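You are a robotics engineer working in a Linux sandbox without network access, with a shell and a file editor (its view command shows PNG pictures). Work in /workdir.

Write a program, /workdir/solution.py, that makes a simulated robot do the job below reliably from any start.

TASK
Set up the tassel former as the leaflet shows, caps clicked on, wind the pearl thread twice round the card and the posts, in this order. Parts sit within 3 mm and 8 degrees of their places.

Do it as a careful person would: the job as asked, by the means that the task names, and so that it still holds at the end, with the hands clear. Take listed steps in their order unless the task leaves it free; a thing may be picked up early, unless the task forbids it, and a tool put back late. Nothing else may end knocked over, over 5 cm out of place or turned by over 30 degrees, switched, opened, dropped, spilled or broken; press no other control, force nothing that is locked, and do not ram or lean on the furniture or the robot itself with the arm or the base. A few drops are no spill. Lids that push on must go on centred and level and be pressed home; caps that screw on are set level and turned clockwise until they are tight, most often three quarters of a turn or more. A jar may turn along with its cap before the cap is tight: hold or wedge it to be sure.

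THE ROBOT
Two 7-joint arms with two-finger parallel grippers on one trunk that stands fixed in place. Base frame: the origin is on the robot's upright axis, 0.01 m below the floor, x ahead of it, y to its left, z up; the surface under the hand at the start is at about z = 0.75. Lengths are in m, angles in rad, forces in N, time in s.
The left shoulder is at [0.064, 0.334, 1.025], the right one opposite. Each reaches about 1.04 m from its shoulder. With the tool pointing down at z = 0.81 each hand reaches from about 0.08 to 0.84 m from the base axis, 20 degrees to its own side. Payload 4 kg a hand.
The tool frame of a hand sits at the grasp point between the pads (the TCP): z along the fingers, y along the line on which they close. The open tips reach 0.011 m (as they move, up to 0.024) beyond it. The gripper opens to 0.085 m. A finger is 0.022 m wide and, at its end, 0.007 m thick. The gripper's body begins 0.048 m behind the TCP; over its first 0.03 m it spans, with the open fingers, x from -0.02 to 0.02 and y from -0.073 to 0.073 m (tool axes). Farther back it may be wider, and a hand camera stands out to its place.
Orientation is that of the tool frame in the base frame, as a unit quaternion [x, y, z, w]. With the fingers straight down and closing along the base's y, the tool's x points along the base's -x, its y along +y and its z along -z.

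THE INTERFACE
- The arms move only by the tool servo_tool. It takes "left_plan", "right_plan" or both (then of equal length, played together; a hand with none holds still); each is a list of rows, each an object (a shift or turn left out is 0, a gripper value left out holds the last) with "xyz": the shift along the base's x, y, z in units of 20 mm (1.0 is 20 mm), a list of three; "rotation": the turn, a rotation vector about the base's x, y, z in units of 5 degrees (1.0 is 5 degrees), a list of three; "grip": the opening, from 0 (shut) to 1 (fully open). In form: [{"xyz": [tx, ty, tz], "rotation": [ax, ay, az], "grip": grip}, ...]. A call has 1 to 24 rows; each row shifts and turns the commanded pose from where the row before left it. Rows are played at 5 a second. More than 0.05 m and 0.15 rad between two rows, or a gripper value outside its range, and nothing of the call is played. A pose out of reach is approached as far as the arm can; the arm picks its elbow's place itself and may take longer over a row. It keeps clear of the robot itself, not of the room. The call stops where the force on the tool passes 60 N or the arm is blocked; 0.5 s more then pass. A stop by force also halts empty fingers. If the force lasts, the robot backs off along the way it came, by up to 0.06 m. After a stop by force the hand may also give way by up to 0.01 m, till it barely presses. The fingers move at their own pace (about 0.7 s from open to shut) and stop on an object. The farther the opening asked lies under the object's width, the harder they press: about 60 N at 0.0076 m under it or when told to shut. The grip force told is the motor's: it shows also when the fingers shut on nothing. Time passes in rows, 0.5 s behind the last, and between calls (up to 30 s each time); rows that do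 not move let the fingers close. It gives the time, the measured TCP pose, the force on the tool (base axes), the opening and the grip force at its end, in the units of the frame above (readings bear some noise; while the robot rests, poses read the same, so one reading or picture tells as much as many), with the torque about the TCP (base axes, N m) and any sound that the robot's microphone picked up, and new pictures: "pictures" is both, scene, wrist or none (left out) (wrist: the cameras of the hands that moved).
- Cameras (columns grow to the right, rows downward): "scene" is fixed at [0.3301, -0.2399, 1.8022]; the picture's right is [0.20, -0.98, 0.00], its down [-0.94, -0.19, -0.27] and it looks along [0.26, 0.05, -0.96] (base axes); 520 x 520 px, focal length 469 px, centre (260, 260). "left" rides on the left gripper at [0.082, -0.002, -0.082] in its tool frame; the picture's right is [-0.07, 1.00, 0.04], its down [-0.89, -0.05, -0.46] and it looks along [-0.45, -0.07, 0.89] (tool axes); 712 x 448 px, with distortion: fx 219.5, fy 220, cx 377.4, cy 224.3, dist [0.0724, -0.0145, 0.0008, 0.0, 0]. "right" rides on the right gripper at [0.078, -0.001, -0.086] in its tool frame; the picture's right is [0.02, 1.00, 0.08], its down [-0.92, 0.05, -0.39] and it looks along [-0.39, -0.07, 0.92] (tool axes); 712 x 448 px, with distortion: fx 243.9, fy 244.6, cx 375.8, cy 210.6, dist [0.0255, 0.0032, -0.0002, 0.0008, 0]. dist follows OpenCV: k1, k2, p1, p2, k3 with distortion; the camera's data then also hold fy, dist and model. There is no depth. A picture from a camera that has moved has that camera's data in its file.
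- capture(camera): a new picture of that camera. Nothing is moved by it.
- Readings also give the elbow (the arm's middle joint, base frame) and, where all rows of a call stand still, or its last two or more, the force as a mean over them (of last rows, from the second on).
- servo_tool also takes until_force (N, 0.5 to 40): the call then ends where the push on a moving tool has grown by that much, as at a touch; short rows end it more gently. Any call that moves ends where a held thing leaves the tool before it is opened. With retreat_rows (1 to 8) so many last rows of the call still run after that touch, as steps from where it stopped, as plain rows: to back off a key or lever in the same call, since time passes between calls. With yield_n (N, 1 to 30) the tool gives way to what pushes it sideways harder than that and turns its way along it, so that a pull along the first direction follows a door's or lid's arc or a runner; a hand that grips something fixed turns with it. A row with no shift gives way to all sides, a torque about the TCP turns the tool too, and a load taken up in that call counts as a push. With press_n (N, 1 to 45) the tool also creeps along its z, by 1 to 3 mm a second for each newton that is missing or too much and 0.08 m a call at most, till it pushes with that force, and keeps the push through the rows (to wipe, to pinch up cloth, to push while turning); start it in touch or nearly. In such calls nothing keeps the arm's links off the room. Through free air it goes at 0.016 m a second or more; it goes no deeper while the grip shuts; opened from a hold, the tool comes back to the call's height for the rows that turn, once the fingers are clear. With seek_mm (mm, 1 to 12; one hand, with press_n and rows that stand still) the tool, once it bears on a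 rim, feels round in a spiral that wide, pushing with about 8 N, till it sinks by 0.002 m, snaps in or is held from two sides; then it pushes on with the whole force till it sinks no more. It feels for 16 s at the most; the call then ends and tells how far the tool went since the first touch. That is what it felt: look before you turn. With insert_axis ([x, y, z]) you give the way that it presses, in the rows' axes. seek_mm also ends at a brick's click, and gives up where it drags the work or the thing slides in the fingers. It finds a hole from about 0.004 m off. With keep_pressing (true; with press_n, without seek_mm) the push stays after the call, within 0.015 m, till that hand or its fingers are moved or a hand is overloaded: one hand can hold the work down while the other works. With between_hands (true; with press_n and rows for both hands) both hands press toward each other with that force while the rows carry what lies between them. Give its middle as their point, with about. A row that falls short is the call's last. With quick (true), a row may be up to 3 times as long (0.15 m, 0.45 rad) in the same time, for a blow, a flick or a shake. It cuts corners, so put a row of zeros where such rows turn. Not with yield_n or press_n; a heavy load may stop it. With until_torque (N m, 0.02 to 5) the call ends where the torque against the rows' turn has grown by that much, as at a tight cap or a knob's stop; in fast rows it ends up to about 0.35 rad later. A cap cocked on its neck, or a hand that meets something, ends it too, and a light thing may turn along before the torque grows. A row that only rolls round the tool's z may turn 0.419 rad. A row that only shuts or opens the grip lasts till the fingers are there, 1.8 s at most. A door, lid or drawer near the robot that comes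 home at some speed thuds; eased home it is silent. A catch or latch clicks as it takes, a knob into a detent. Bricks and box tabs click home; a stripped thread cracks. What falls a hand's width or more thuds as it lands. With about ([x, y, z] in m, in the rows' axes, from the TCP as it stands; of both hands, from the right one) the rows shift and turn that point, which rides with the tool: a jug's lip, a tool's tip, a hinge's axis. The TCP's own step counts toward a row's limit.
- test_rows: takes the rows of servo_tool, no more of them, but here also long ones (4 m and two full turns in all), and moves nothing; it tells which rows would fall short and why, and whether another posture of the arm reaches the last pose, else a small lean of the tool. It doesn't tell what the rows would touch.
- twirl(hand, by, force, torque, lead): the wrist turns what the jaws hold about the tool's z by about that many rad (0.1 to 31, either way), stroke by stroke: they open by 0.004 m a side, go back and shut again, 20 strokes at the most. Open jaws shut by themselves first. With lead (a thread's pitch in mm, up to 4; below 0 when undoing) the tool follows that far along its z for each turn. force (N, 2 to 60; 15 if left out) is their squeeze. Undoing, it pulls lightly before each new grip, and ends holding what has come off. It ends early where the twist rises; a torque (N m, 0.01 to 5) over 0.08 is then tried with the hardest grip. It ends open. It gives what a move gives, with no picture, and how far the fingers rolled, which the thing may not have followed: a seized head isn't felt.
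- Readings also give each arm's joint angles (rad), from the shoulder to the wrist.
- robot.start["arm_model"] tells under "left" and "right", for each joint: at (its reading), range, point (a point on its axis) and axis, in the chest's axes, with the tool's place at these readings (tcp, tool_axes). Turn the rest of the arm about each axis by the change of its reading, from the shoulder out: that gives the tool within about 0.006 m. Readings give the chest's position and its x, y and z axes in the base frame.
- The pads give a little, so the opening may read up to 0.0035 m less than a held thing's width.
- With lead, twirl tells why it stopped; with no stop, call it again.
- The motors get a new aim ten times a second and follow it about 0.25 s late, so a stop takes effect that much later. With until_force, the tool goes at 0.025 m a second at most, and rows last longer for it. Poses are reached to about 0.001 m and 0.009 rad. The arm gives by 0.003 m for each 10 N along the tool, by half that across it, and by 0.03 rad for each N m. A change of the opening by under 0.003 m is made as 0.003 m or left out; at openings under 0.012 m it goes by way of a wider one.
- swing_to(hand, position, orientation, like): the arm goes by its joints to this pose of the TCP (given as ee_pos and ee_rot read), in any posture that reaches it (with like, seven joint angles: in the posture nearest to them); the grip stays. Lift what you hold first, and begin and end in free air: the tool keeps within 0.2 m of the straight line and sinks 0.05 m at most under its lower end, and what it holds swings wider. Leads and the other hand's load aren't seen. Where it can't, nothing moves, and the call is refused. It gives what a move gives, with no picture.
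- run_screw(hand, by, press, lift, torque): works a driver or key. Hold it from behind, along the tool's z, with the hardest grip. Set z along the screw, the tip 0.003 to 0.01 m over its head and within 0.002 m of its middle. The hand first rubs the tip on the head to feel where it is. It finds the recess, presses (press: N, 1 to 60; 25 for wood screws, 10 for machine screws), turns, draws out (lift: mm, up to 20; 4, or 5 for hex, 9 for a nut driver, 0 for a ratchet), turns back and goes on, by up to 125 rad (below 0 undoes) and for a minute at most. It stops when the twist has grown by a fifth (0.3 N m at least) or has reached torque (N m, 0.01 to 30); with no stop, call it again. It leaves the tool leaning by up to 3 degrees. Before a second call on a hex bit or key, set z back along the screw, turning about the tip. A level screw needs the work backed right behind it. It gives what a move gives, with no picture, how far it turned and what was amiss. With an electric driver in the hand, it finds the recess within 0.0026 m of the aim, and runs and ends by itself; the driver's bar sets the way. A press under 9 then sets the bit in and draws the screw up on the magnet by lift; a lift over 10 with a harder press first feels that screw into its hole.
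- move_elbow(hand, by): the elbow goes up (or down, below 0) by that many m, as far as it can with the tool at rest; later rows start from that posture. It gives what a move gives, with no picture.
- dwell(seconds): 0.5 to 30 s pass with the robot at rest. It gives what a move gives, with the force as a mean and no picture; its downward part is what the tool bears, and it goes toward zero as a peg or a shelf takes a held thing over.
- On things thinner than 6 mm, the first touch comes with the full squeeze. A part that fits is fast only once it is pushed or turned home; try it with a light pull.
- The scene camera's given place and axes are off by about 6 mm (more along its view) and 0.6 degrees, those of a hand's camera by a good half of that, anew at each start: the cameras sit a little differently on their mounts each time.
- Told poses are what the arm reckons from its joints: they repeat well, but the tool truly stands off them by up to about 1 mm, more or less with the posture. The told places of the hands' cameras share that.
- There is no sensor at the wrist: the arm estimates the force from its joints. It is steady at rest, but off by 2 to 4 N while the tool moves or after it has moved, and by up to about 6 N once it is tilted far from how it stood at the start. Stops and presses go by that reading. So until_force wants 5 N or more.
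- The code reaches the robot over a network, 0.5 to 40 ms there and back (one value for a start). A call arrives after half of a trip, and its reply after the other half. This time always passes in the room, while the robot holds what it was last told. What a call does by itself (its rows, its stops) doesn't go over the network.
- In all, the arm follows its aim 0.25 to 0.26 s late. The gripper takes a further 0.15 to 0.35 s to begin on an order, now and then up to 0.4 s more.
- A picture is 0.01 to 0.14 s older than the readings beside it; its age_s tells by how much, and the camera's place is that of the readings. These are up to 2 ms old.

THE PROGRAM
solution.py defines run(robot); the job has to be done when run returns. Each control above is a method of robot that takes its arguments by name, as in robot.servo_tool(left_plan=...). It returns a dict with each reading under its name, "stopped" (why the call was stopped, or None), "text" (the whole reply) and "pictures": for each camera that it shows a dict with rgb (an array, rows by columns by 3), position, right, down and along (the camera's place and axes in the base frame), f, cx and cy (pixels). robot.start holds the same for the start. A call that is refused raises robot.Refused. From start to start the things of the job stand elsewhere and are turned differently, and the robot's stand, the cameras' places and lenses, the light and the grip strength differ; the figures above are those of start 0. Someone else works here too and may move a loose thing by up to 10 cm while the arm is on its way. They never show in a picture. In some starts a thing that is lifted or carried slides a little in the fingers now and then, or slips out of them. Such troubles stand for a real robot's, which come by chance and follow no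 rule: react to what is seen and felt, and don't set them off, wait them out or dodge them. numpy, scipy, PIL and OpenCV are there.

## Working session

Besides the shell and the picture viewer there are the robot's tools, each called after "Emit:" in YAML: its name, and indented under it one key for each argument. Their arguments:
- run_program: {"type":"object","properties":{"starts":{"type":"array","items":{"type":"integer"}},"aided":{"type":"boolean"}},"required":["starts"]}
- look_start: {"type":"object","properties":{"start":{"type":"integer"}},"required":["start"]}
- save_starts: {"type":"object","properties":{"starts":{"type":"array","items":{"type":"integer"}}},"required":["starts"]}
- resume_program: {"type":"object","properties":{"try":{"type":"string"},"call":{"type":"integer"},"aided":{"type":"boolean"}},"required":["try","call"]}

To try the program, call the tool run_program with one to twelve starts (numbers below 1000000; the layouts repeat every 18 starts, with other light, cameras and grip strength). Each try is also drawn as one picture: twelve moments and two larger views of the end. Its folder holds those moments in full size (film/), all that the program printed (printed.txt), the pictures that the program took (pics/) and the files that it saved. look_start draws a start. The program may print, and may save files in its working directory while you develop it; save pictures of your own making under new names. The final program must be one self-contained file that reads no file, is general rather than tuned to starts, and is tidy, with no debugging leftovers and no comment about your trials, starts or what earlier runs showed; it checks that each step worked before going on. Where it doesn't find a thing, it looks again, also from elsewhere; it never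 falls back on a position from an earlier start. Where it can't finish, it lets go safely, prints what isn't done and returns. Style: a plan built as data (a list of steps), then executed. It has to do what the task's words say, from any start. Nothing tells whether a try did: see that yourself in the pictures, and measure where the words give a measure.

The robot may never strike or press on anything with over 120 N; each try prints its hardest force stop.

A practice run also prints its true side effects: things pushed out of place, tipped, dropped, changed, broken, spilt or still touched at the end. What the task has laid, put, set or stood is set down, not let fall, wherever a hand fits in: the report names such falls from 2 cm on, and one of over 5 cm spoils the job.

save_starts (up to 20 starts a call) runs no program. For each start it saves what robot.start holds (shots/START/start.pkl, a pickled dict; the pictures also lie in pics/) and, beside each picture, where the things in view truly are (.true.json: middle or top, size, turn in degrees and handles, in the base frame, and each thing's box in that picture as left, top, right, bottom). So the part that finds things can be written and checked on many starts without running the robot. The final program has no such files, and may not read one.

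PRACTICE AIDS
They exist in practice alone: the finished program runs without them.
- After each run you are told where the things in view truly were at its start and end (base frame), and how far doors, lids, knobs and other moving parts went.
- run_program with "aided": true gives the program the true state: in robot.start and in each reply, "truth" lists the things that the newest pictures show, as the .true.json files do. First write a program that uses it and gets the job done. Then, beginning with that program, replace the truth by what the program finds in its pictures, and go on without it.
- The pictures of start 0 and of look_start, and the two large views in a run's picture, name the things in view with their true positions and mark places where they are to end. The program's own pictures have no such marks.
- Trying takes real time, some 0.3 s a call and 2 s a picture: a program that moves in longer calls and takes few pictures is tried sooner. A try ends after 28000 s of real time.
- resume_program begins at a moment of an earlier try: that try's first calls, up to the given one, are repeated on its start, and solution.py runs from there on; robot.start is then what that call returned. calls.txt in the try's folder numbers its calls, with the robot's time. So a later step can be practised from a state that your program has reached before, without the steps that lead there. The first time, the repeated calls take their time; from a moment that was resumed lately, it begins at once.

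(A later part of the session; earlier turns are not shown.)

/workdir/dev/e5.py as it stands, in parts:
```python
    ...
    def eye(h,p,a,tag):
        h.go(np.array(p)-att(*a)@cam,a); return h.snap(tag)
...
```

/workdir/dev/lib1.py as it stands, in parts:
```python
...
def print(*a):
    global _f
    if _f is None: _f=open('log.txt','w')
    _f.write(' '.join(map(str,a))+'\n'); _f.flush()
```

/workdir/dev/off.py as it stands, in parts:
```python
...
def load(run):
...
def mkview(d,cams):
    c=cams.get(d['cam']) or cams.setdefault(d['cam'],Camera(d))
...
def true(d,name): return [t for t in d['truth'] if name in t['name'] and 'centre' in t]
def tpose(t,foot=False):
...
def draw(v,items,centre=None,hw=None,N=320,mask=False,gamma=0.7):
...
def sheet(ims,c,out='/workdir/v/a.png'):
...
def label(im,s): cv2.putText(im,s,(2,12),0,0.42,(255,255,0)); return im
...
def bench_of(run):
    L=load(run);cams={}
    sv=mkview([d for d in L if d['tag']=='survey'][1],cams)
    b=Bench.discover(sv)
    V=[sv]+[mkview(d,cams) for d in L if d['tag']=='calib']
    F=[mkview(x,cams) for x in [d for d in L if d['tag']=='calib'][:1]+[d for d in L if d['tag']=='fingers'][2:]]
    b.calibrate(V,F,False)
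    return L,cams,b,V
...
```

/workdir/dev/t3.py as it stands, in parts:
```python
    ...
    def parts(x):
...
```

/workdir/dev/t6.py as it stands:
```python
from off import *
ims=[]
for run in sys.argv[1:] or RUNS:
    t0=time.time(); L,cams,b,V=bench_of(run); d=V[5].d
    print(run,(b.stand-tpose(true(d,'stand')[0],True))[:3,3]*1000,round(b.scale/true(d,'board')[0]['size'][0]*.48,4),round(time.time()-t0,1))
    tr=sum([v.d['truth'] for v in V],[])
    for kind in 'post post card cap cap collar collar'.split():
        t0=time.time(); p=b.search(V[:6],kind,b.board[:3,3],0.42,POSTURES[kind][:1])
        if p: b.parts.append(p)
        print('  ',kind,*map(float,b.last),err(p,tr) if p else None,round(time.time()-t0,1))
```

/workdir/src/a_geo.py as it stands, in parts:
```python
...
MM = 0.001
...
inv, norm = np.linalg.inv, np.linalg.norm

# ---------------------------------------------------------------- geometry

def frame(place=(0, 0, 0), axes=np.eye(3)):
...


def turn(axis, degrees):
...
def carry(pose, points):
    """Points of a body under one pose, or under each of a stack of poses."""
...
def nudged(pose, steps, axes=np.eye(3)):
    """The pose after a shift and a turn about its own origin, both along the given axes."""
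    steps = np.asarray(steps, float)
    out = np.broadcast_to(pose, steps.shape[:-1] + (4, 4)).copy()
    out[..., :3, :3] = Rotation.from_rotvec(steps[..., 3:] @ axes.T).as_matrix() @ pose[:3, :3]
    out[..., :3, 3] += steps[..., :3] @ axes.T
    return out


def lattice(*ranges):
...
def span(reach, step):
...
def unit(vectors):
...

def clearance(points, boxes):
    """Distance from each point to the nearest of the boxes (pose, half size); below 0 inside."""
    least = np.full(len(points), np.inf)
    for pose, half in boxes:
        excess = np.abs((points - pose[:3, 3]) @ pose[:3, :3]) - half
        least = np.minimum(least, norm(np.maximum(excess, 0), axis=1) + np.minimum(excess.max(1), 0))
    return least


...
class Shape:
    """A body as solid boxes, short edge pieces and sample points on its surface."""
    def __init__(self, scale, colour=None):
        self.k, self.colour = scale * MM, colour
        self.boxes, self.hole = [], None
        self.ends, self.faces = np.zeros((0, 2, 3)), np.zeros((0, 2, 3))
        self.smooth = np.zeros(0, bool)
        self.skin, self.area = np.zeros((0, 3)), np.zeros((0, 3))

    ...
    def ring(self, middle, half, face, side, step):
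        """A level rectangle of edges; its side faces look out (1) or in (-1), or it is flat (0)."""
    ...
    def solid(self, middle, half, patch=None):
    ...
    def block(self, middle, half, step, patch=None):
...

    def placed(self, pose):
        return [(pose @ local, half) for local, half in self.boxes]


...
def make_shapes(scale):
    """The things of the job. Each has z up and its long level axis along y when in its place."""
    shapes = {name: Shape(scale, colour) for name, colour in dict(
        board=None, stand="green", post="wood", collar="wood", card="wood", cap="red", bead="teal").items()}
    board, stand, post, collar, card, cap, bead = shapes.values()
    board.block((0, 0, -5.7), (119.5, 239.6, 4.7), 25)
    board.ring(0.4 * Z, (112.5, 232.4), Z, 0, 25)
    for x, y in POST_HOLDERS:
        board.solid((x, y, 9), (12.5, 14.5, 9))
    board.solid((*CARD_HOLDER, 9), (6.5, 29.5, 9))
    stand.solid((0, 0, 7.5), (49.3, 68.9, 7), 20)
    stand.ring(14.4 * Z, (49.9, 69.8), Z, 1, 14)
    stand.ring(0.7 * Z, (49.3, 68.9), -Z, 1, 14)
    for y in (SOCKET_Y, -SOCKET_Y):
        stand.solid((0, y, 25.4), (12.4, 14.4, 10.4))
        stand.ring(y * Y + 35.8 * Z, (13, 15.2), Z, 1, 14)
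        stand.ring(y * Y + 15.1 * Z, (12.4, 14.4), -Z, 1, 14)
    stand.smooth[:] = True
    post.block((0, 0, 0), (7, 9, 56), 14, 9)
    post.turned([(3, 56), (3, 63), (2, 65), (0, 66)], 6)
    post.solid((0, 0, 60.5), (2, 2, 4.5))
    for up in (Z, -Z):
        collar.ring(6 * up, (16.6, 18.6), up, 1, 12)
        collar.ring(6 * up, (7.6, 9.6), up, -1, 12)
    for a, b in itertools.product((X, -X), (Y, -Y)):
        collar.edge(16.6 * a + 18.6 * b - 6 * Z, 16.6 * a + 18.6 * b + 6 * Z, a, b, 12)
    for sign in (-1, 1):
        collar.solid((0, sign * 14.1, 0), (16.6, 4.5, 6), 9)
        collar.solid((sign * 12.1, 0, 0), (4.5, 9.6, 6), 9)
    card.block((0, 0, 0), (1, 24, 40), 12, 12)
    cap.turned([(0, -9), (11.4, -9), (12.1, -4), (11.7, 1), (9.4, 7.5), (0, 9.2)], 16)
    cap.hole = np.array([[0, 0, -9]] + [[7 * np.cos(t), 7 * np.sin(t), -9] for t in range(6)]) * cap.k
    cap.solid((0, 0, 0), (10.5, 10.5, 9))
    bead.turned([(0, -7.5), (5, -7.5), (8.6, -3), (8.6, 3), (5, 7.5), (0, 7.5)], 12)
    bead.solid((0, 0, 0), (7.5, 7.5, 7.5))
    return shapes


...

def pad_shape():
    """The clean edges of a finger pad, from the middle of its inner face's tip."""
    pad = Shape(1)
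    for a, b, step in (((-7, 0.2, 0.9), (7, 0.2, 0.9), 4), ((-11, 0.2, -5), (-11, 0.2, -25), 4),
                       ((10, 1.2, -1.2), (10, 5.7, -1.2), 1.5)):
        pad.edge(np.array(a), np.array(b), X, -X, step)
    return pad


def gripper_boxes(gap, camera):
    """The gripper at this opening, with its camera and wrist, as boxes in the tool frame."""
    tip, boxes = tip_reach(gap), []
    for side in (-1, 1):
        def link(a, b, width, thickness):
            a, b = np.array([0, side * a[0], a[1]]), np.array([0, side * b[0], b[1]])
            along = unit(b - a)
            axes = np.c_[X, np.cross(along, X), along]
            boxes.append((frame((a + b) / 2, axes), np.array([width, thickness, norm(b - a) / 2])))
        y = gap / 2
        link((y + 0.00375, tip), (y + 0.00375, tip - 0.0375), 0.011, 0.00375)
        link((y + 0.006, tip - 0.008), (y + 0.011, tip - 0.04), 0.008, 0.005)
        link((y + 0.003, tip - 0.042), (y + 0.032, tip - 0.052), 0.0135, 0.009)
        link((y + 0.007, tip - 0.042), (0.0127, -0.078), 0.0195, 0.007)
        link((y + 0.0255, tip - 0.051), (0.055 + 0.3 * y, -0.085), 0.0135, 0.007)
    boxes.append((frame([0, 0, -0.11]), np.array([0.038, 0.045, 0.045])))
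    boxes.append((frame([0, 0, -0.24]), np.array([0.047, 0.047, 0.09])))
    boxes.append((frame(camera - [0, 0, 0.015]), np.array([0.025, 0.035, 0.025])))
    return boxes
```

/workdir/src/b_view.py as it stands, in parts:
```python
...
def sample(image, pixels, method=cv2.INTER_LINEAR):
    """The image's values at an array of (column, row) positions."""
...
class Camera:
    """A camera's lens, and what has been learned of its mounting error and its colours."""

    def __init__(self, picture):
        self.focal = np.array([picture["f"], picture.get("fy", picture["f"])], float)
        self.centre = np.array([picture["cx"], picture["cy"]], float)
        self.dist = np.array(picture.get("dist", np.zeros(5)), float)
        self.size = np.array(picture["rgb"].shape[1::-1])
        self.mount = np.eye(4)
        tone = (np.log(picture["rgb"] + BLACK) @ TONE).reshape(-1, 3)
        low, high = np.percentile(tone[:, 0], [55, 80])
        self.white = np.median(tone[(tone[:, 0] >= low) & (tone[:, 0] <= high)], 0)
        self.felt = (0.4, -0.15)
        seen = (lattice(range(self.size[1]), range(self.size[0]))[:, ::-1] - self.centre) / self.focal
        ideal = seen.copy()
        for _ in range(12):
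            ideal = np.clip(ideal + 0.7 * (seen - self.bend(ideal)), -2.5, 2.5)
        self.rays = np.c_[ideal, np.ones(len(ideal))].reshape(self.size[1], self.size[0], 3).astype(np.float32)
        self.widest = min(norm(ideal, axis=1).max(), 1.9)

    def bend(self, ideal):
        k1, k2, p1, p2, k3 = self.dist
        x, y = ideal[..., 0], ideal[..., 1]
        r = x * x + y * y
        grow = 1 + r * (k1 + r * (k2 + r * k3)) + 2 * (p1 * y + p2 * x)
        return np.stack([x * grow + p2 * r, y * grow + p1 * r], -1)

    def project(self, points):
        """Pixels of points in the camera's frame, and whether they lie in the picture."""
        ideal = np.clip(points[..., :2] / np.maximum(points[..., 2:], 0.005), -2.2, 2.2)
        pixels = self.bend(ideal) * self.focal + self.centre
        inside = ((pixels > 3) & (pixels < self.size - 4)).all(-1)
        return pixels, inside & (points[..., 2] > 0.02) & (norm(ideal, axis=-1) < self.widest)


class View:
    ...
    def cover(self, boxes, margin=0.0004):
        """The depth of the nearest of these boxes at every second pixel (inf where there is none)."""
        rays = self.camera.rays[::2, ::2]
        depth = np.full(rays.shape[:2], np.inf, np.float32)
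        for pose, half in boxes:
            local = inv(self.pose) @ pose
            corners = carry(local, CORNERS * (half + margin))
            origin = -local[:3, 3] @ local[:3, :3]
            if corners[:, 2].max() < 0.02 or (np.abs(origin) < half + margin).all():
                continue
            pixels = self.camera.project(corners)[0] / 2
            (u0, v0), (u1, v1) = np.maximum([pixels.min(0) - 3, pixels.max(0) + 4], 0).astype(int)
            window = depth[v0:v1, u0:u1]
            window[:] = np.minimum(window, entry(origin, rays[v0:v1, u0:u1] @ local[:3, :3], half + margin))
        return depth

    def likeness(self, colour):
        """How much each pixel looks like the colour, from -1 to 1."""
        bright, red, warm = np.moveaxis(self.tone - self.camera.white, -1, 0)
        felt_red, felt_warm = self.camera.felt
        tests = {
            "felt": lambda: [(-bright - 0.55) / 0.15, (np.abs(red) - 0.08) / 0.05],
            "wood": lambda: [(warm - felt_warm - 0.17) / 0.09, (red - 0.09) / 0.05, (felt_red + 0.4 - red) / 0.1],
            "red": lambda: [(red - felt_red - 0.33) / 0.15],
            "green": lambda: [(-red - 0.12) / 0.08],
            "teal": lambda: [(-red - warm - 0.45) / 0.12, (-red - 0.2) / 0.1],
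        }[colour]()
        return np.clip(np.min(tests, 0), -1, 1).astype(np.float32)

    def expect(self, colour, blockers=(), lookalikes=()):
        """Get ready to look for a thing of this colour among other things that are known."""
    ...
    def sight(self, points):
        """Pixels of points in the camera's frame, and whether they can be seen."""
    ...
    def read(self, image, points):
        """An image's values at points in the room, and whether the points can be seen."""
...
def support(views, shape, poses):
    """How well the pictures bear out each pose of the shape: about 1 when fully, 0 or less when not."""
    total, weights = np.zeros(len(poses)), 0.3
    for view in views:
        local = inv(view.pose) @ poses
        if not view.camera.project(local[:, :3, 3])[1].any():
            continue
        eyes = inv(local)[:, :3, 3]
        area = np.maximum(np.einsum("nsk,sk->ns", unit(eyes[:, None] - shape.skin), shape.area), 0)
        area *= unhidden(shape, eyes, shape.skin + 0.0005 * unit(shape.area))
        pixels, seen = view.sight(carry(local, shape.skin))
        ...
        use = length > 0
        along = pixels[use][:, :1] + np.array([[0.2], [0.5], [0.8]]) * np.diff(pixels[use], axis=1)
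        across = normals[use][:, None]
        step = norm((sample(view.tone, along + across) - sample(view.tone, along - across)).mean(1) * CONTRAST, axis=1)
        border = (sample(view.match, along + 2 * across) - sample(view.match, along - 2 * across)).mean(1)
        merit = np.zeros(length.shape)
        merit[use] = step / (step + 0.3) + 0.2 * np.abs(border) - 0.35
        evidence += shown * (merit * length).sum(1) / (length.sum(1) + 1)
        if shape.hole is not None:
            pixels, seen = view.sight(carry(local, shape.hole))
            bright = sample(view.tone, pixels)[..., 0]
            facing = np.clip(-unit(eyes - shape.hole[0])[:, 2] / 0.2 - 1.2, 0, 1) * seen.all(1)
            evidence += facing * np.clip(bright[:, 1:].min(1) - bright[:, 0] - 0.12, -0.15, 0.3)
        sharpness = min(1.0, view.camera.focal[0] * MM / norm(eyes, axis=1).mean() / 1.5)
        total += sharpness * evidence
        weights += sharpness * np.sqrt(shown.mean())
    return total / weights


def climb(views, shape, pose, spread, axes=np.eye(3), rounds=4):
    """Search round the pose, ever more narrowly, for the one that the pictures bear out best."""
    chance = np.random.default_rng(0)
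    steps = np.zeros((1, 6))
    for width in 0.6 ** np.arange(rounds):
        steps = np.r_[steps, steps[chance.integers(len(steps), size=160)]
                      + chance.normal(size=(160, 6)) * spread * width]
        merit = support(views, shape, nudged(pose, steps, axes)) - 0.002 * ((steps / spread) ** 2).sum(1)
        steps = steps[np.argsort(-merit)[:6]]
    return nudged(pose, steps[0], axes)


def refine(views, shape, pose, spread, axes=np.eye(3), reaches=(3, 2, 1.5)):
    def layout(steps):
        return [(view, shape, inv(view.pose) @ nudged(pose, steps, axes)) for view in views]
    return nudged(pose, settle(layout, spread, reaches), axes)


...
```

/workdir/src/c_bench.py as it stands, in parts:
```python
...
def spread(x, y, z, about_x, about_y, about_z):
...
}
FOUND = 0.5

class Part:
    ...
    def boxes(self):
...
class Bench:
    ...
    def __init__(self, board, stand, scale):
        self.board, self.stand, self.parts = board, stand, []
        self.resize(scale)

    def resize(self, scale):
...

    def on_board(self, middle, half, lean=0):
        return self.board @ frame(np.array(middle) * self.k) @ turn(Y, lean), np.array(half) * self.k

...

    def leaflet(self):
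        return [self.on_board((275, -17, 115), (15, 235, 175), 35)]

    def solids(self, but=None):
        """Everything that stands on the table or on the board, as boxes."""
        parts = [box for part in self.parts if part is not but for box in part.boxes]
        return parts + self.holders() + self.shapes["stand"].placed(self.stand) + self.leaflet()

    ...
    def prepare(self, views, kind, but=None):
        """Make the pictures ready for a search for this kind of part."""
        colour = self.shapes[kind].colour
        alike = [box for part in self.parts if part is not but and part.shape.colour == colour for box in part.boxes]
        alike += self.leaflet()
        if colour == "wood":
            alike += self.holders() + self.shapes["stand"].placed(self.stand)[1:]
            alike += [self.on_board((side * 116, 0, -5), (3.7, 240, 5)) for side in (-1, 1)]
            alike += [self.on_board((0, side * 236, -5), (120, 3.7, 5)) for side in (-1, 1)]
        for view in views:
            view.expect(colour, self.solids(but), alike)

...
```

View /workdir/v/a.png

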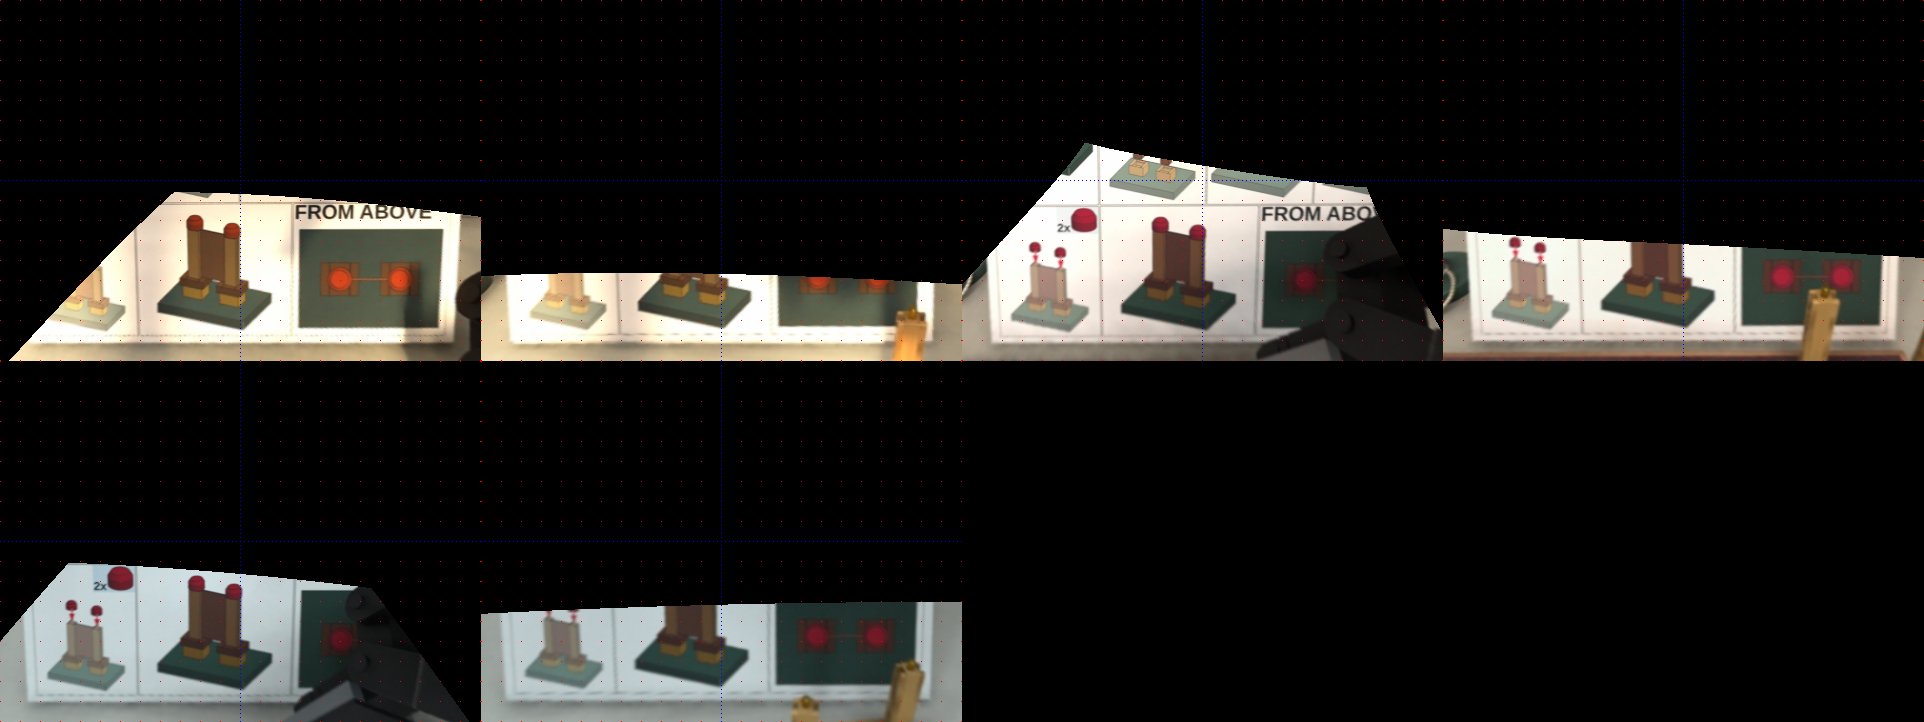

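```bash
cd /workdir; cat > dev/ed.py <<'E'
def sub(f,*pairs):
    f='/workdir/src/'+f; s=open(f).read()
    for a,b in zip(pairs[::2],pairs[1::2]):
        assert s.count(a)==1,(s.count(a),a)
        s=s.replace(a,b)
    open(f,'w').write(s)
def between(f,a,b,new):
    f='/workdir/src/'+f; s=open(f).read(); assert s.count(a)==1,(s.count(a),a); i=s.index(a); j=s.index(b,i+1) if b else len(s)
    open(f,'w').write(s[:i]+new+s[j:])
E
cd dev; python3 - <<'E'
from ed import *
sub('a_geo.py','''def pad_shape():''','''def leaflet_shape():
    """The leaflet with its dark panel, from the middle of its lower edge; x runs up the sheet."""
    leaflet = Shape(1, "green")
    leaflet.solid((163, 0, -8), (163, 210, 8))
    leaflet.solid((64.5, -130.5, 0), (48.5, 70.5, 0.1), 14)
    leaflet.ring(np.array([64.5, -130.5, 0]), (48.5, 70.5), Z, 0, 20)
    return leaflet


def pad_shape():''',
"    boxes.append((frame([0, 0, -0.11]), np.array([0.038, 0.045, 0.045])))\n","    boxes.append((frame([0, 0, -0.105]), np.array([0.038, 0.045, 0.046])))\n")
sub('b_view.py','''            (u0, v0), (u1, v1) = np.maximum([pixels.min(0) - 3, pixels.max(0) + 4], 0).astype(int)
''','''            slack = 3 + 0.1 * np.ptp(pixels) if corners[:, 2].min() > 0.02 else 1000
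            (u0, v0), (u1, v1) = np.maximum([pixels.min(0) - slack, pixels.max(0) + slack], 0).astype(int)
''',"(red - 0.09) / 0.05,","(red + 0.3 * warm - 0.13) / 0.06,\n                            ",
'''        sharpness = min(1.0, view.camera.focal[0] * MM / norm(eyes, axis=1).mean() / 1.5)
        total += sharpness * evidence
        weights += sharpness * np.sqrt(shown.mean())
''','''        sharpness = min(1.0, view.camera.focal[0] * MM / norm(eyes, axis=1).mean() / 1.5)
        worth = sharpness * np.sqrt(np.minimum(4 * area.sum(1) / norm(shape.area, axis=1).sum(), 1))
        total += worth * evidence
        weights += worth * np.sqrt(shown)
''',"total, weights = np.zeros(len(poses)), 0.3","total, weights = np.zeros(len(poses)), np.full(len(poses), 0.2)")
between('c_bench.py','    def leaflet(self):','    def solids','''    def find_leaflet(self, views):
        shape = leaflet_shape()
        for view in views:
            view.expect(shape.colour)
        poses = np.array([self.board @ frame([x, y, -10 * self.k]) @ turn(Z, yaw) @ turn(Y, -55)
                          for x, y, yaw in lattice(np.arange(0.11, 0.26, 0.007), span(0.12, 0.01), span(8, 4))])
        doubt = spread(5, 5, 0.5, 0.2, 0.2, 2)
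        pose = climb(views, shape, poses[support(views, shape, poses).argmax()], doubt)
        self.leaflet = shape.placed(refine(views, shape, pose, doubt))[:1]
        return support(views, shape, pose[None])[0]

''')
sub('c_bench.py',"placed(self.stand) + self.leaflet()","placed(self.stand) + self.leaflet","        alike += self.leaflet()\n","",
"self.board, self.stand, self.parts = board, stand, []","self.board, self.stand, self.parts, self.leaflet = board, stand, [], []",
"half, lean=0):\n        return self.board @ frame(np.array(middle) * self.k) @ turn(Y, lean),","half):\n        return self.board @ frame(np.array(middle) * self.k),")
E
sed -i 's/    b.calibrate(V,F,False)/    b.calibrate(V,F,False); b.lf=b.find_leaflet(V[:6])/; s/return f"{(part.place-t\[.centre.\])\*1000}/return f"{(part.place+(part.kind=="post")*.0043*part.pose[:3,2]-t["centre"])*1000}/' off.py
sed -i 's/^    tr=sum(/    print("   leaf",round(b.lf,2),(b.leaflet[0][0][:3,3]-true(d,"leaf")[0]["centre"])*1000)\n    tr=sum(/' t6.py; python3 --version; python3 t6.py 008_start{0,1,4,5} > /tmp/o1 & python3 t6.py 008_start{6,7,8,68} >/tmp/o2; wait; cat /tmp/o1 /tmp/o2
```

```text
Python 3.13.15
008_start0 [ 0.71  0.71 -0.54] 0.9988 12.3
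   leaf 0.46 [ 5.59  0.11 -3.23]
   post 0.36 0.45 0.58 0.72 [0.32 0.76 0.19] yaw -0.8 tilt 0/0 3.3
   post 0.26 0.36 0.45 0.58 [ 0.89  0.83 -0.5 ] yaw 1.6 tilt 1/0 2.8
   card -0.03 0.04 0.33 0.37 None 2.4
   cap -0.15 0.0 0.95 1.02 [1.15 0.07 0.02] yaw -54.5 tilt 6/0 2.0
   cap -0.15 -0.15 0.0 0.95 [0.79 2.16 0.31] yaw 74.3 tilt 17/0 2.0
   collar -0.12 0.06 0.67 0.9 [0.47 0.83 0.3 ] yaw 0.5 tilt 4/0 4.2
   collar -0.12 -0.05 0.06 0.67 [ 0.2   0.54 -0.41] yaw 1.5 tilt 3/0 3.8
008_start1 [-0.53 -0.32 -0.44] 1.0001 13.5
   leaf 0.51 [ 4.73  2.96 -2.96]
   post 0.2 0.37 0.58 0.66 [ 0.38 -0.36 -0.69] yaw 0.4 tilt 0/0 3.0
   post 0.2 0.29 0.37 0.58 [-0.05  0.58 -0.53] yaw -0.1 tilt 0/0 2.9
   card -0.01 0.01 0.19 0.38 None 2.7
   cap -0.19 -0.18 0.82 0.96 [-0.05  0.32  0.01] yaw 85.1 tilt 7/0 2.6
   cap -0.19 -0.18 0.38 0.82 [ 0.2   0.46 -1.33] yaw -59.6 tilt 4/0 2.5
   collar 0.12 0.14 0.54 0.66 [ 0.22  0.45 -0.71] yaw 0.2 tilt 1/0 3.9
   collar -0.02 0.12 0.14 0.54 [-0.66  0.51 -0.74] yaw -0.4 tilt 16/16 4.0
008_start4 [ 1.   -0.13 -0.3 ] 0.9962 13.1
   leaf 0.47 [ 1.81  3.45 -3.53]
   post 0.35 0.43 0.43 0.68 [ 0.82  0.05 -2.1 ] yaw -0.7 tilt 0/0 2.6
   post 0.2 0.35 0.43 0.43 None 2.5
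   card -0.0 0.01 0.2 0.51 [ 0.62 -0.23 -1.13] yaw 0.6 tilt 2/3 1.8
   cap 0.47 0.72 0.81 1.03 [ 1.28 -0.09  0.66] yaw -21.8 tilt 8/0 1.7
   cap 0.47 0.72 0.73 0.81 [346.55  50.12 -11.33] yaw -26.4 tilt 22/0 1.2
   collar 0.37 0.41 0.76 0.92 [ 0.47  0.33 -0.29] yaw 0.4 tilt 1/0 3.2
   collar 0.08 0.37 0.41 0.76 [ 1.06 -1.24 -0.91] yaw 0.0 tilt 3/0 3.1
008_start5 [ 0.5   1.01 -1.11] 1.0013 12.5
   leaf 0.56 [ 5.95  4.77 -2.81]
   post 0.42 0.47 0.7 0.71 [0.74 0.94 0.04] yaw 1.5 tilt 0/0 2.6
   post 0.3 0.42 0.47 0.7 [-0.25  1.62 -0.89] yaw -78.6 tilt 0/0 2.5
   card 0.08 0.17 0.37 0.48 None 2.2
   cap -0.18 -0.17 0.83 0.83 [-0.38  1.68 -2.58] yaw 29.7 tilt 4/0 1.9
   cap -0.18 -0.17 0.83 [ 1.08  1.82 -0.41] yaw 8.1 tilt 14/0 1.6
   collar -0.14 0.11 0.72 0.78 [-0.28  1.88 -1.33] yaw 0.2 tilt 1/0 3.2
   collar -0.14 0.08 0.11 0.72 [ 0.01  1.73 -0.38] yaw -0.3 tilt 22/22 4.0
008_start6 [ 0.07  0.11 -0.73] 0.9993 13.2
   leaf 0.54 [ 4.3  3.8 -3.4]
   post 0.38 0.45 0.63 0.69 [0.83 0.67 0.06] yaw -1.4 tilt 0/0 2.5
   post 0.28 0.38 0.45 0.63 [0.73 0.15 0.77] yaw -0.0 tilt 1/0 3.0
   card -0.03 0.19 0.33 0.53 [1.06 0.62 0.48] yaw -0.5 tilt 1/2 3.2
   cap 0.47 0.52 1.07 1.1 [-1.54  1.3  -0.15] yaw 24.0 tilt 21/0 1.7
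   cap 0.0 0.47 0.52 1.07 [-0.16  1.14 -0.62] yaw -81.1 tilt 15/0 1.5
   collar -0.03 0.0 0.81 0.88 [ 0.29  0.95 -1.15] yaw 0.6 tilt 15/14 3.8
   collar -0.03 0.0 0.04 0.81 [ 0.72  0.24 -0.46] yaw -0.1 tilt 13/15 3.1
008_start7 [ 0.66  0.74 -1.17] 1.0003 14.1
   leaf 0.6 [ 5.12  6.48 -2.44]
   post 0.26 0.34 0.55 0.7 [ 1.21  0.63 -0.11] yaw 0.3 tilt 0/0 3.7
   post 0.26 0.34 0.4 0.49 None 3.4
   card -0.09 0.2 0.22 0.49 None 2.9
   cap -0.16 -0.16 1.01 1.02 [ 0.99  1.28 -0.5 ] yaw 3.4 tilt 23/0 2.4
   cap -0.16 -0.16 0.0 1.01 [ 1.77  0.31 -1.01] yaw -79.0 tilt 15/0 2.0
   collar 0.11 0.17 0.79 0.91 [ 0.76  1.56 -1.78] yaw 0.4 tilt 1/0 4.7
   collar 0.0 0.11 0.17 0.79 [ 0.73  0.64 -0.58] yaw -0.5 tilt 2/0 4.2
008_start8 [ 0.33 -0.32 -1.41] 1.0021 11.1
   leaf 0.25 [ 4.54  1.51 -3.17]
   post 0.05 0.09 0.35 0.36 None 1.8
   post 0.05 0.09 0.35 0.36 None 2.4
   card 0.27 0.32 0.36 0.44 None 2.0
   cap -0.17 -0.16 0.95 1.03 [ 0.7  -1.37 -1.3 ] yaw 60.3 tilt 7/0 2.1
   cap -0.17 -0.16 0.44 0.95 [ 0.16 -0.84 -0.86] yaw -64.9 tilt 6/0 2.3
   collar 0.28 0.31 0.36 0.49 None 2.8
   collar 0.28 0.31 0.36 0.49 None 2.6
008_start68 [ 0.89 -1.08 -0.22] 1.0 11.5
   leaf 0.57 [ 4.99  1.28 -2.46]
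   post 0.39 0.45 0.47 0.67 [ 0.7  -0.15  0.95] yaw -0.5 tilt 1/0 2.3
   post 0.39 0.45 0.47 0.67 [ 0.49 -0.77  0.61] yaw -0.6 tilt 0/0 2.6
   card 0.32 0.38 0.48 0.54 [247.5  136.34  -9.75] yaw -22.7 tilt 3/3 1.4
   cap 0.51 0.61 0.66 0.97 [0.95 0.48 0.6 ] yaw -50.1 tilt 19/0 1.1
   cap 0.51 0.61 0.66 0.66 [ 2.33 -0.3  -0.42] yaw 5.3 tilt 17/90 1.3
   collar 0.33 0.36 0.8 0.92 [ 1.48  0.85 -1.08] yaw -1.5 tilt 3/0 2.7
   collar 0.06 0.33 0.36 0.8 [ 0.9   0.01 -0.95] yaw -0.6 tilt 2/0 2.7
```

```bash
cd /workdir/dev; python3 - <<'E'
from ed import *
sub('b_view.py',"        r = x * x + y * y\n","        r = np.minimum(x * x + y * y, self.WIDEST ** 2)\n",
"        self.widest = min(norm(ideal, axis=1).max(), 1.9)\n","",
'''its colours."""

''','''its colours."""

    WIDEST = 1.7

''',"< self.widest)","< self.WIDEST)","0.005), -2.2, 2.2)","0.005), -4, 4)")
E
cat > t9.py <<'E'
from off import *
ims=[]
for run in ['008_start8','008_start4','008_start5']:
    L,cams,b,V=bench_of(run); d=V[5].d
    V=V[:6]+[mkview(x,cams) for x in L if x['tag']=='post look'][:2]
    for t in true(d,'grooved'): b.parts.append(Part('post',b.shapes['post'],tpose(t)@frame(-Z*.0043)))
    b.parts.append(Part('card',b.shapes['card'],tpose(true(d,'lamin')[0])))
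    for p in b.parts[1:] if run[-1]!='5' else b.parts[:2]:
        b.prepare(V,p.kind,p); p.pose=refine(V,p.shape,p.pose,spread(1,1,1,2,2,2))
        for v in V:
            ims.append(label(draw(v,[(p.shape,p.pose)],p.place,0.07,240),'%.2f'%support([v],p.shape,p.pose[None])[0]))
        print(support(V,p.shape,np.array([p.pose@turn(Z,a) for a in range(0,180,15)])))
sheet(ims,8)
E
rm ../v/a.png; python3 t9.py
```

```text
[0.64 0.53 0.42 0.39 0.38 0.44 0.46 0.48 0.44 0.41 0.42 0.53]
[ 0.53  0.29  0.14 -0.1  -0.18 -0.18 -0.16 -0.15 -0.14 -0.08  0.1   0.28]
[0.72 0.61 0.58 0.54 0.49 0.49 0.52 0.62 0.54 0.53 0.52 0.62]
[ 0.46  0.2  -0.03 -0.16 -0.21 -0.2  -0.17 -0.14 -0.14 -0.1   0.02  0.22]
[0.75 0.67 0.63 0.61 0.6  0.61 0.66 0.66 0.6  0.57 0.61 0.67]
[0.77 0.62 0.46 0.4  0.41 0.54 0.55 0.56 0.45 0.44 0.48 0.62]
```

View /workdir/v/a.png

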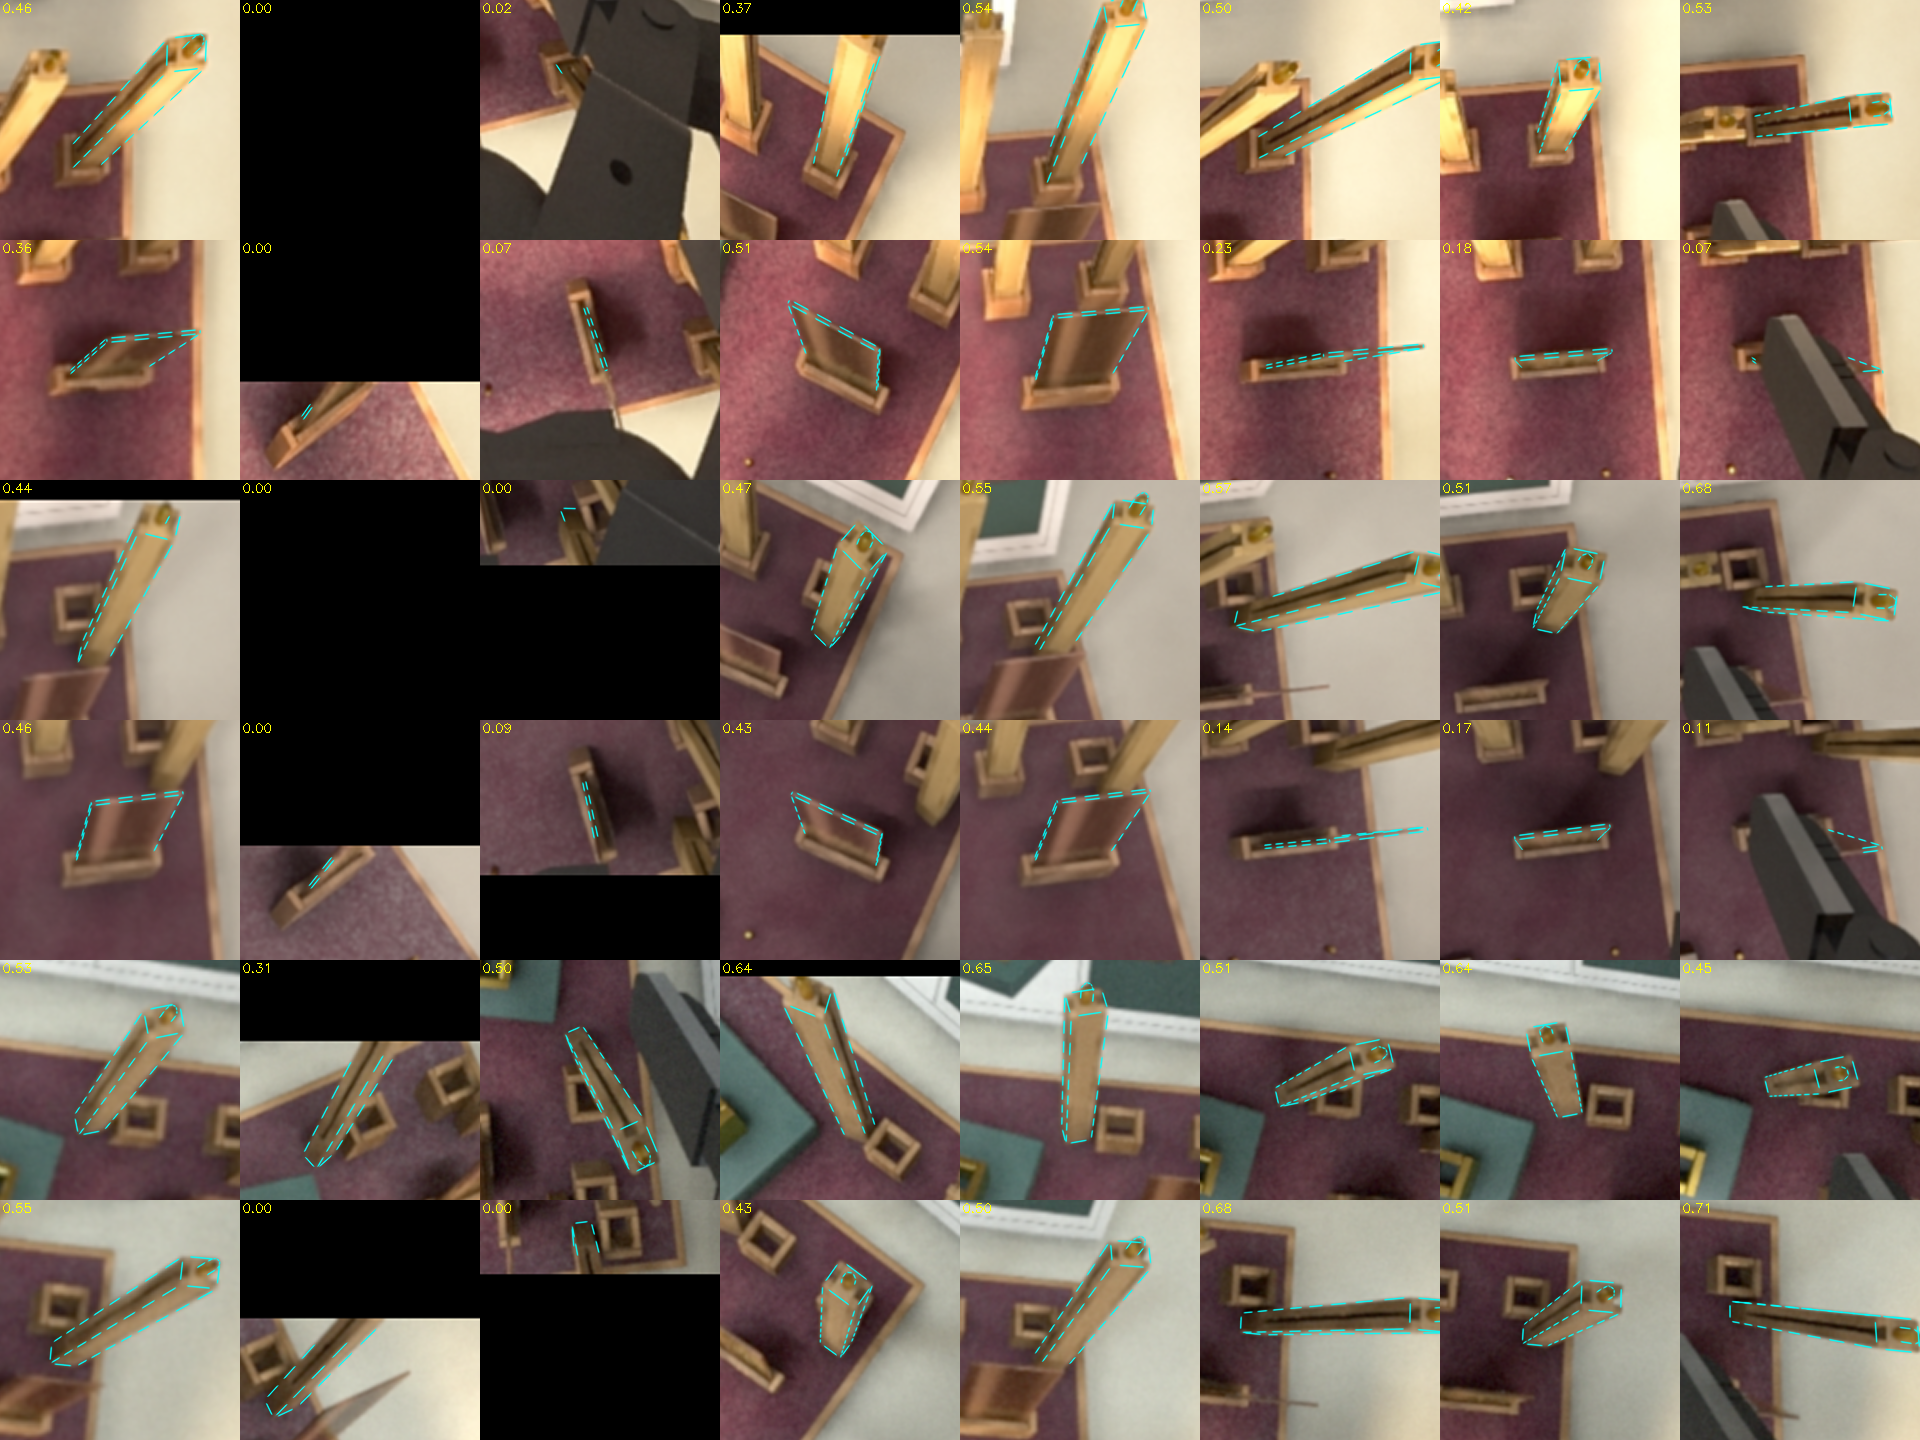

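```bash
cd /workdir/dev; python3 - <<'E'
from ed import *
sub('a_geo.py',"as_matrix() @ pose[:3, :3]","as_matrix() @ pose[..., :3, :3]",
"        self.boxes, self.hole = [], None\n","        self.boxes, self.hollows = [], []\n",
"    def placed(self, pose):",'''    def hollow(self, middle, face, around):
        """A hole or groove, which looks darker than the points around it."""
        self.hollows.append((np.array([middle, *(middle + np.array(around))]) * self.k, face))

    def placed(self, pose):''',
"    cap.hole = np.array([[0, 0, -9]] + [[7 * np.cos(t), 7 * np.sin(t), -9] for t in range(6)]) * cap.k\n","    cap.hollow(-9 * Z, -Z, [[7 * np.cos(t), 7 * np.sin(t), 0] for t in range(6)])\n",
"    post.solid((0, 0, 60.5), (2, 2, 4.5))\n","""    post.solid((0, 0, 60.5), (2, 2, 4.5))
    for face, z in itertools.product((Y, -Y), (-25, 10, 48)):
        post.hollow(9 * face + z * Z, face, [4.3 * X, -4.3 * X])
""",
"    boxes.append((frame([0, 0, -0.105]), np.array([0.038, 0.045, 0.046])))\n","""    boxes.append((frame([0, 0, -0.063]), np.array([0.02, 0.02, 0.015])))
    boxes.append((frame([0, 0, -0.112]), np.array([0.038, 0.045, 0.039])))
""",
"""board=None, stand="green", post="wood", collar="wood", card="wood", cap="red", bead="teal").items()}
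    board, stand, post, collar, card, cap, bead = shapes.values()""","""board=None, stand="green", reel="green", post="wood", collar="wood", card="wood", cap="red",
        bead="teal").items()}
    board, stand, reel, post, collar, card, cap, bead = shapes.values()""",
"    post.block((0, 0, 0)","""    reel.turned([(50, -6), (50, 6), (25, 6)], 20)
    reel.solid((0, 0, 0), (46, 46, 5))
    reel.solid((0, 0, 45), (20, 20, 40))
    post.block((0, 0, 0)""")
between('a_geo.py','def clearance(','# -----------','''def clearance(poses, carried, boxes):
    """For each pose of a body made of the carried boxes, its gap to the nearest of the other boxes."""
    moved = np.concatenate([poses @ local for local, _ in carried])
    halves = np.repeat([half for _, half in carried], len(poses), 0)
    least = np.full(len(moved), 0.1)
    for pose, half in boxes:
        local = inv(pose) @ moved
        near = norm(np.maximum(np.abs(local[:, :3, 3]) - half, 0), axis=1) - norm(halves, axis=1) < least
        own = np.swapaxes(local[near, :3, :3], 1, 2)
        crossed = np.cross(own[:, :, None], np.eye(3)).reshape(-1, 9, 3)
        axes = unit(np.concatenate([own, own * 0 + np.eye(3), crossed + 1e-9], 1))
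        gaps = (np.abs(axes @ local[near, :3, 3:]) - np.abs(axes) @ half[:, None]
                - np.abs(axes @ local[near, :3, :3]) @ halves[near, :, None])
        least[near] = np.minimum(least[near], gaps.max((1, 2)))
    return least.reshape(len(carried), -1).min(0)


''')
between('b_view.py','        if shape.hole is not None:','        sharpness =','''        for points, face in shape.hollows:
            pixels, seen = view.sight(carry(local, points))
            bright = sample(view.tone, pixels)[..., 0]
            facing = np.clip(unit(eyes - points[0]) @ face / 0.2 - 1, 0, 1) * seen.all(1)
            darkness = np.clip(bright[:, 1:].min(1) - bright[:, 0] - 0.1, -0.15, 0.3)
            evidence += facing * darkness / np.sqrt(len(shape.hollows))
''')
between('b_view.py','def climb(','def refine','''def climb(views, shape, poses, spread, axes=np.eye(3)):
    """Search round the best of the poses, ever more narrowly, for what the pictures bear out best."""
    chance = np.random.default_rng(0)
    steps = np.zeros((len(poses), 6))
    for width, keep in ((1, 10), (0.7, 8), (0.4, 5), (0.2, 3), (0, 1)):
        merit = support(views, shape, nudged(poses, steps, axes)) - 0.003 * ((steps / spread) ** 2).sum(1)
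        best = np.argsort(-merit)[:keep]
        parents = np.resize(best, 150)
        poses, steps = poses[parents], steps[parents]
        steps[len(best):] += chance.normal(size=(150 - len(best), 6)) * spread * width
    return nudged(poses[0], steps[0], axes)


''')
sub('c_bench.py',"climb(views, shape, poses[support(views, shape, poses).argmax()], doubt)\n        self.leaflet","climb(views, shape, poses, doubt)\n        self.leaflet",
"""            pose = climb(views, shape, poses[support(views, shape, poses).argmax()], doubt)
            pose = refine(views, shape, pose, doubt / 2)
""","""            pose = refine(views, shape, climb(views, shape, poses, doubt), doubt / 2)
            if period > 1:
                turned = nudged(pose, np.arange(0, period, 15)[:, None] * spread(0, 0, 0, 0, 0, 1))
                pose = refine(views, shape, climb(views, shape, turned, doubt / 3), doubt / 2)
""")
E
sed -i 's/p=b.search(V\[:6\]/p=b.search(V[:6]+[mkview(x,cams) for x in L if x["tag"]=="post look"][:2]/; /print("   leaf"/d' t6.py; sed -i 's/^FOUND = 0.5/FOUND = 0.35/' ../src/c_bench.py; export OMP_NUM_THREADS=1; python3 t6.py 008_start{4,5} > /tmp/o1 & python3 t6.py 008_start{7,8,68} >/tmp/o2; wait; cat /tmp/o1 /tmp/o2; grep -h "card shut\|card over" ../runs/008*/log.txt | cut -c1-70 | head -4;  python3 -c "
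import pickle;d=pickle.load(open('/workdir/shots/0/start.pkl','rb'));print(list(d));m=d['arm_model']['right'];print(m['range'],m['point'])"
```

```text
008_start4 [ 1.   -0.13 -0.33] 0.9962 8.7
   post 0.19 0.25 0.59 0.85 [ 0.25  0.14 -0.75] yaw -1.9 tilt 0/0 5.1
   post 0.19 0.25 0.42 0.59 [ 0.44 -0.85 -0.67] yaw -2.2 tilt 0/0 5.1
   card -0.07 0.03 0.27 0.45 [-0.04 -0.21 -0.48] yaw 0.2 tilt 3/3 4.2
   cap -0.23 -0.22 0.73 0.99 [1.24 0.15 0.26] yaw -26.3 tilt 4/0 3.0
   cap -0.23 -0.22 0.0 0.73 [ 1.87  0.24 -0.94] yaw -36.3 tilt 13/0 2.5
   collar 0.0 0.09 0.74 0.83 [ 0.48  0.29 -0.38] yaw 0.5 tilt 1/0 5.1
   collar -0.02 0.0 0.09 0.74 [ 1.18 -1.02 -1.2 ] yaw 0.4 tilt 3/0 5.1
008_start5 [ 0.49  1.02 -1.12] 1.0013 9.2
   post 0.37 0.46 0.93 0.95 [0.53 0.81 0.04] yaw 0.1 tilt 0/0 5.8
   post 0.37 0.46 0.46 0.93 [ 0.23  0.97 -0.23] yaw -1.1 tilt 0/0 5.8
   card 0.03 0.16 0.36 0.46 [ 1.44  0.74 -0.52] yaw 0.6 tilt 1/2 4.7
   cap -0.21 -0.19 0.83 0.85 [-0.46  1.42 -2.08] yaw 27.8 tilt 5/0 3.1
   cap -0.21 -0.19 0.36 0.83 [1.13 2.03 0.03] yaw 3.7 tilt 13/0 3.1
   collar -0.19 0.02 0.72 0.77 [-0.32  2.11 -1.66] yaw -0.2 tilt 2/0 7.3
   collar -0.19 0.02 0.13 0.72 [0.09 1.37 0.03] yaw -0.5 tilt 22/22 7.5
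008_start7 [ 0.66  0.74 -1.19] 1.0003 9.1
   post 0.11 0.18 0.68 0.71 [1.51 0.69 0.44] yaw 0.1 tilt 0/0 6.4
   post 0.11 0.18 0.29 0.69 [1.18 0.36 0.39] yaw 0.3 tilt 0/0 6.0
   card 0.07 0.07 0.22 0.45 [ 1.55  0.86 -0.72] yaw 0.3 tilt 1/2 4.5
   cap -0.18 -0.17 1.05 1.07 [0.94 1.65 0.28] yaw 10.8 tilt 24/0 2.8
   cap -0.18 -0.17 0.0 1.05 [ 1.7   1.03 -0.35] yaw -87.4 tilt 27/0 2.5
   collar -0.02 0.15 0.79 0.93 [ 0.74  1.73 -2.04] yaw 0.5 tilt 1/0 7.9
   collar -0.02 0.0 0.15 0.79 [ 0.56  0.39 -1.08] yaw -0.6 tilt 1/0 6.7
008_start8 [ 0.33 -0.32 -1.41] 1.0021 7.8
   post 0.0 0.07 0.3 0.39 [130.79 177.25 -10.91] yaw 6.0 tilt 4/0 3.7
   post 0.0 0.07 0.29 0.8 [-0.05 -0.49  0.02] yaw 0.2 tilt 1/0 4.2
   card 0.19 0.22 0.34 0.38 [-34.01 504.05 -10.45] yaw -89.1 tilt 2/3 2.9
   cap -0.2 0.0 0.95 1.01 [ 0.68 -1.38 -1.09] yaw 57.4 tilt 9/0 2.5
   cap -0.2 -0.18 0.0 0.95 [ 0.25 -0.49 -0.71] yaw -59.8 tilt 5/0 2.5
   collar 0.26 0.27 0.34 0.46 [133.17 137.39 -12.23] yaw 37.3 tilt 8/0 4.5
   collar 0.26 0.27 0.34 0.49 [ 90.9  135.25 -11.53] yaw -57.4 tilt 9/0 4.5
008_start68 [ 0.9  -1.09 -0.22] 1.0 7.0
   post 0.26 0.44 0.84 0.86 [ 0.49 -0.95  0.63] yaw -0.8 tilt 0/0 4.3
   post 0.26 0.44 0.45 0.85 [ 0.54 -0.24  0.46] yaw 0.2 tilt 0/0 5.6
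   card -0.02 0.02 0.29 0.49 [ 1.2  -0.49 -0.14] yaw 0.2 tilt 2/3 4.6
   cap -0.19 0.0 0.64 0.98 [0.79 0.54 0.58] yaw -49.8 tilt 21/0 2.6
   cap -0.19 -0.19 0.0 0.64 [ 2.5  -0.32 -0.46] yaw 9.6 tilt 15/90 2.6
   collar -0.23 0.04 0.79 0.94 [ 1.49  0.63 -0.78] yaw -1.5 tilt 2/0 6.2
   collar -0.23 0.01 0.04 0.79 [ 0.97  0.19 -1.3 ] yaw -0.7 tilt 2/0 7.9
     HELD card shut [-13.  -1.  46.] 0 0 0.002
     HELD card over [-13.   1.  46.] 0 0 0.0015
     HELD card shut [-12.  -1.  49.] 0 1 0.002
     HELD card over [-12.   0.  49.] 0 0 0.002
['stopped', 'text', 'clock', 'left_ee_pos', 'left_ee_rot', 'left_ft_force', 'left_wrist_torque', 'left_finger_gap', 'left_grasp_force', 'left_joint angles', 'left_elbow', 'right_ee_pos', 'right_ee_rot', 'right_ft_force', 'right_wrist_torque', 'right_finger_gap', 'right_grasp_force', 'right_joint angles', 'right_elbow', 'chest position', 'chest axes', 'pictures', 'arm_model']
[[-3.05433, 3.05433], [-2.19911, 2.19911], [-3.05433, 3.05433], [0.03491, 2.53073], [-3.05433, 3.05433], [-2.04204, 2.04204], [-3.05433, 3.05433]] [[0.06, -0.33, -0.1284], [0.0641, -0.3334, 0.0], [0.0995, -0.3009, 0.2049], [0.1332, -0.2588, 0.4084], [0.3146, -0.361, 0.3981], [0.4054, -0.4156, 0.3936], [0.4054, -0.4158, 0.2261]]
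```

```bash
cd /workdir/dev; cat > t7.py <<'E'
from off import *
ims=[]
L,cams,b,V=bench_of('008_start8')
b.prepare(V,'post')
for v in (V[1],V[4]):
    t=v.tone-v.camera.white
    ims+=[draw(v,[],gamma=1),np.repeat(((v.match+1)*127).astype(np.uint8)[...,None],3,2),np.clip(np.dstack([t[...,1]*400+100,t[...,2]*400+100,t[...,0]*0+100]),0,255).astype(np.uint8)]
    print(v.read(t,carry(b.board,lattice([0.13,0.145,0.16],[-.1,0,.1],[-0.01])))[0].T)
sheet([i[:300] for i in ims],3)
E
rm ../v/a.png; python3 t7.py
```

```text
[[-0.79 -0.26 -0.24 -0.73 -0.03 -0.14 -0.73 -0.08 -0.22]
 [ 0.56  0.01  0.    0.5   0.02  0.02  0.49  0.02  0.02]
 [-0.2  -0.03 -0.03 -0.18  0.03 -0.   -0.18  0.04 -0.  ]]
[[-0.2  -0.23 -0.26  0.07 -0.05 -0.18  0.02 -0.11 -0.23]
 [ 0.06  0.05  0.03 -0.01  0.02  0.02  0.01  0.02  0.02]
 [ 0.01  0.   -0.02  0.01  0.01 -0.01  0.03  0.03  0.  ]]
```

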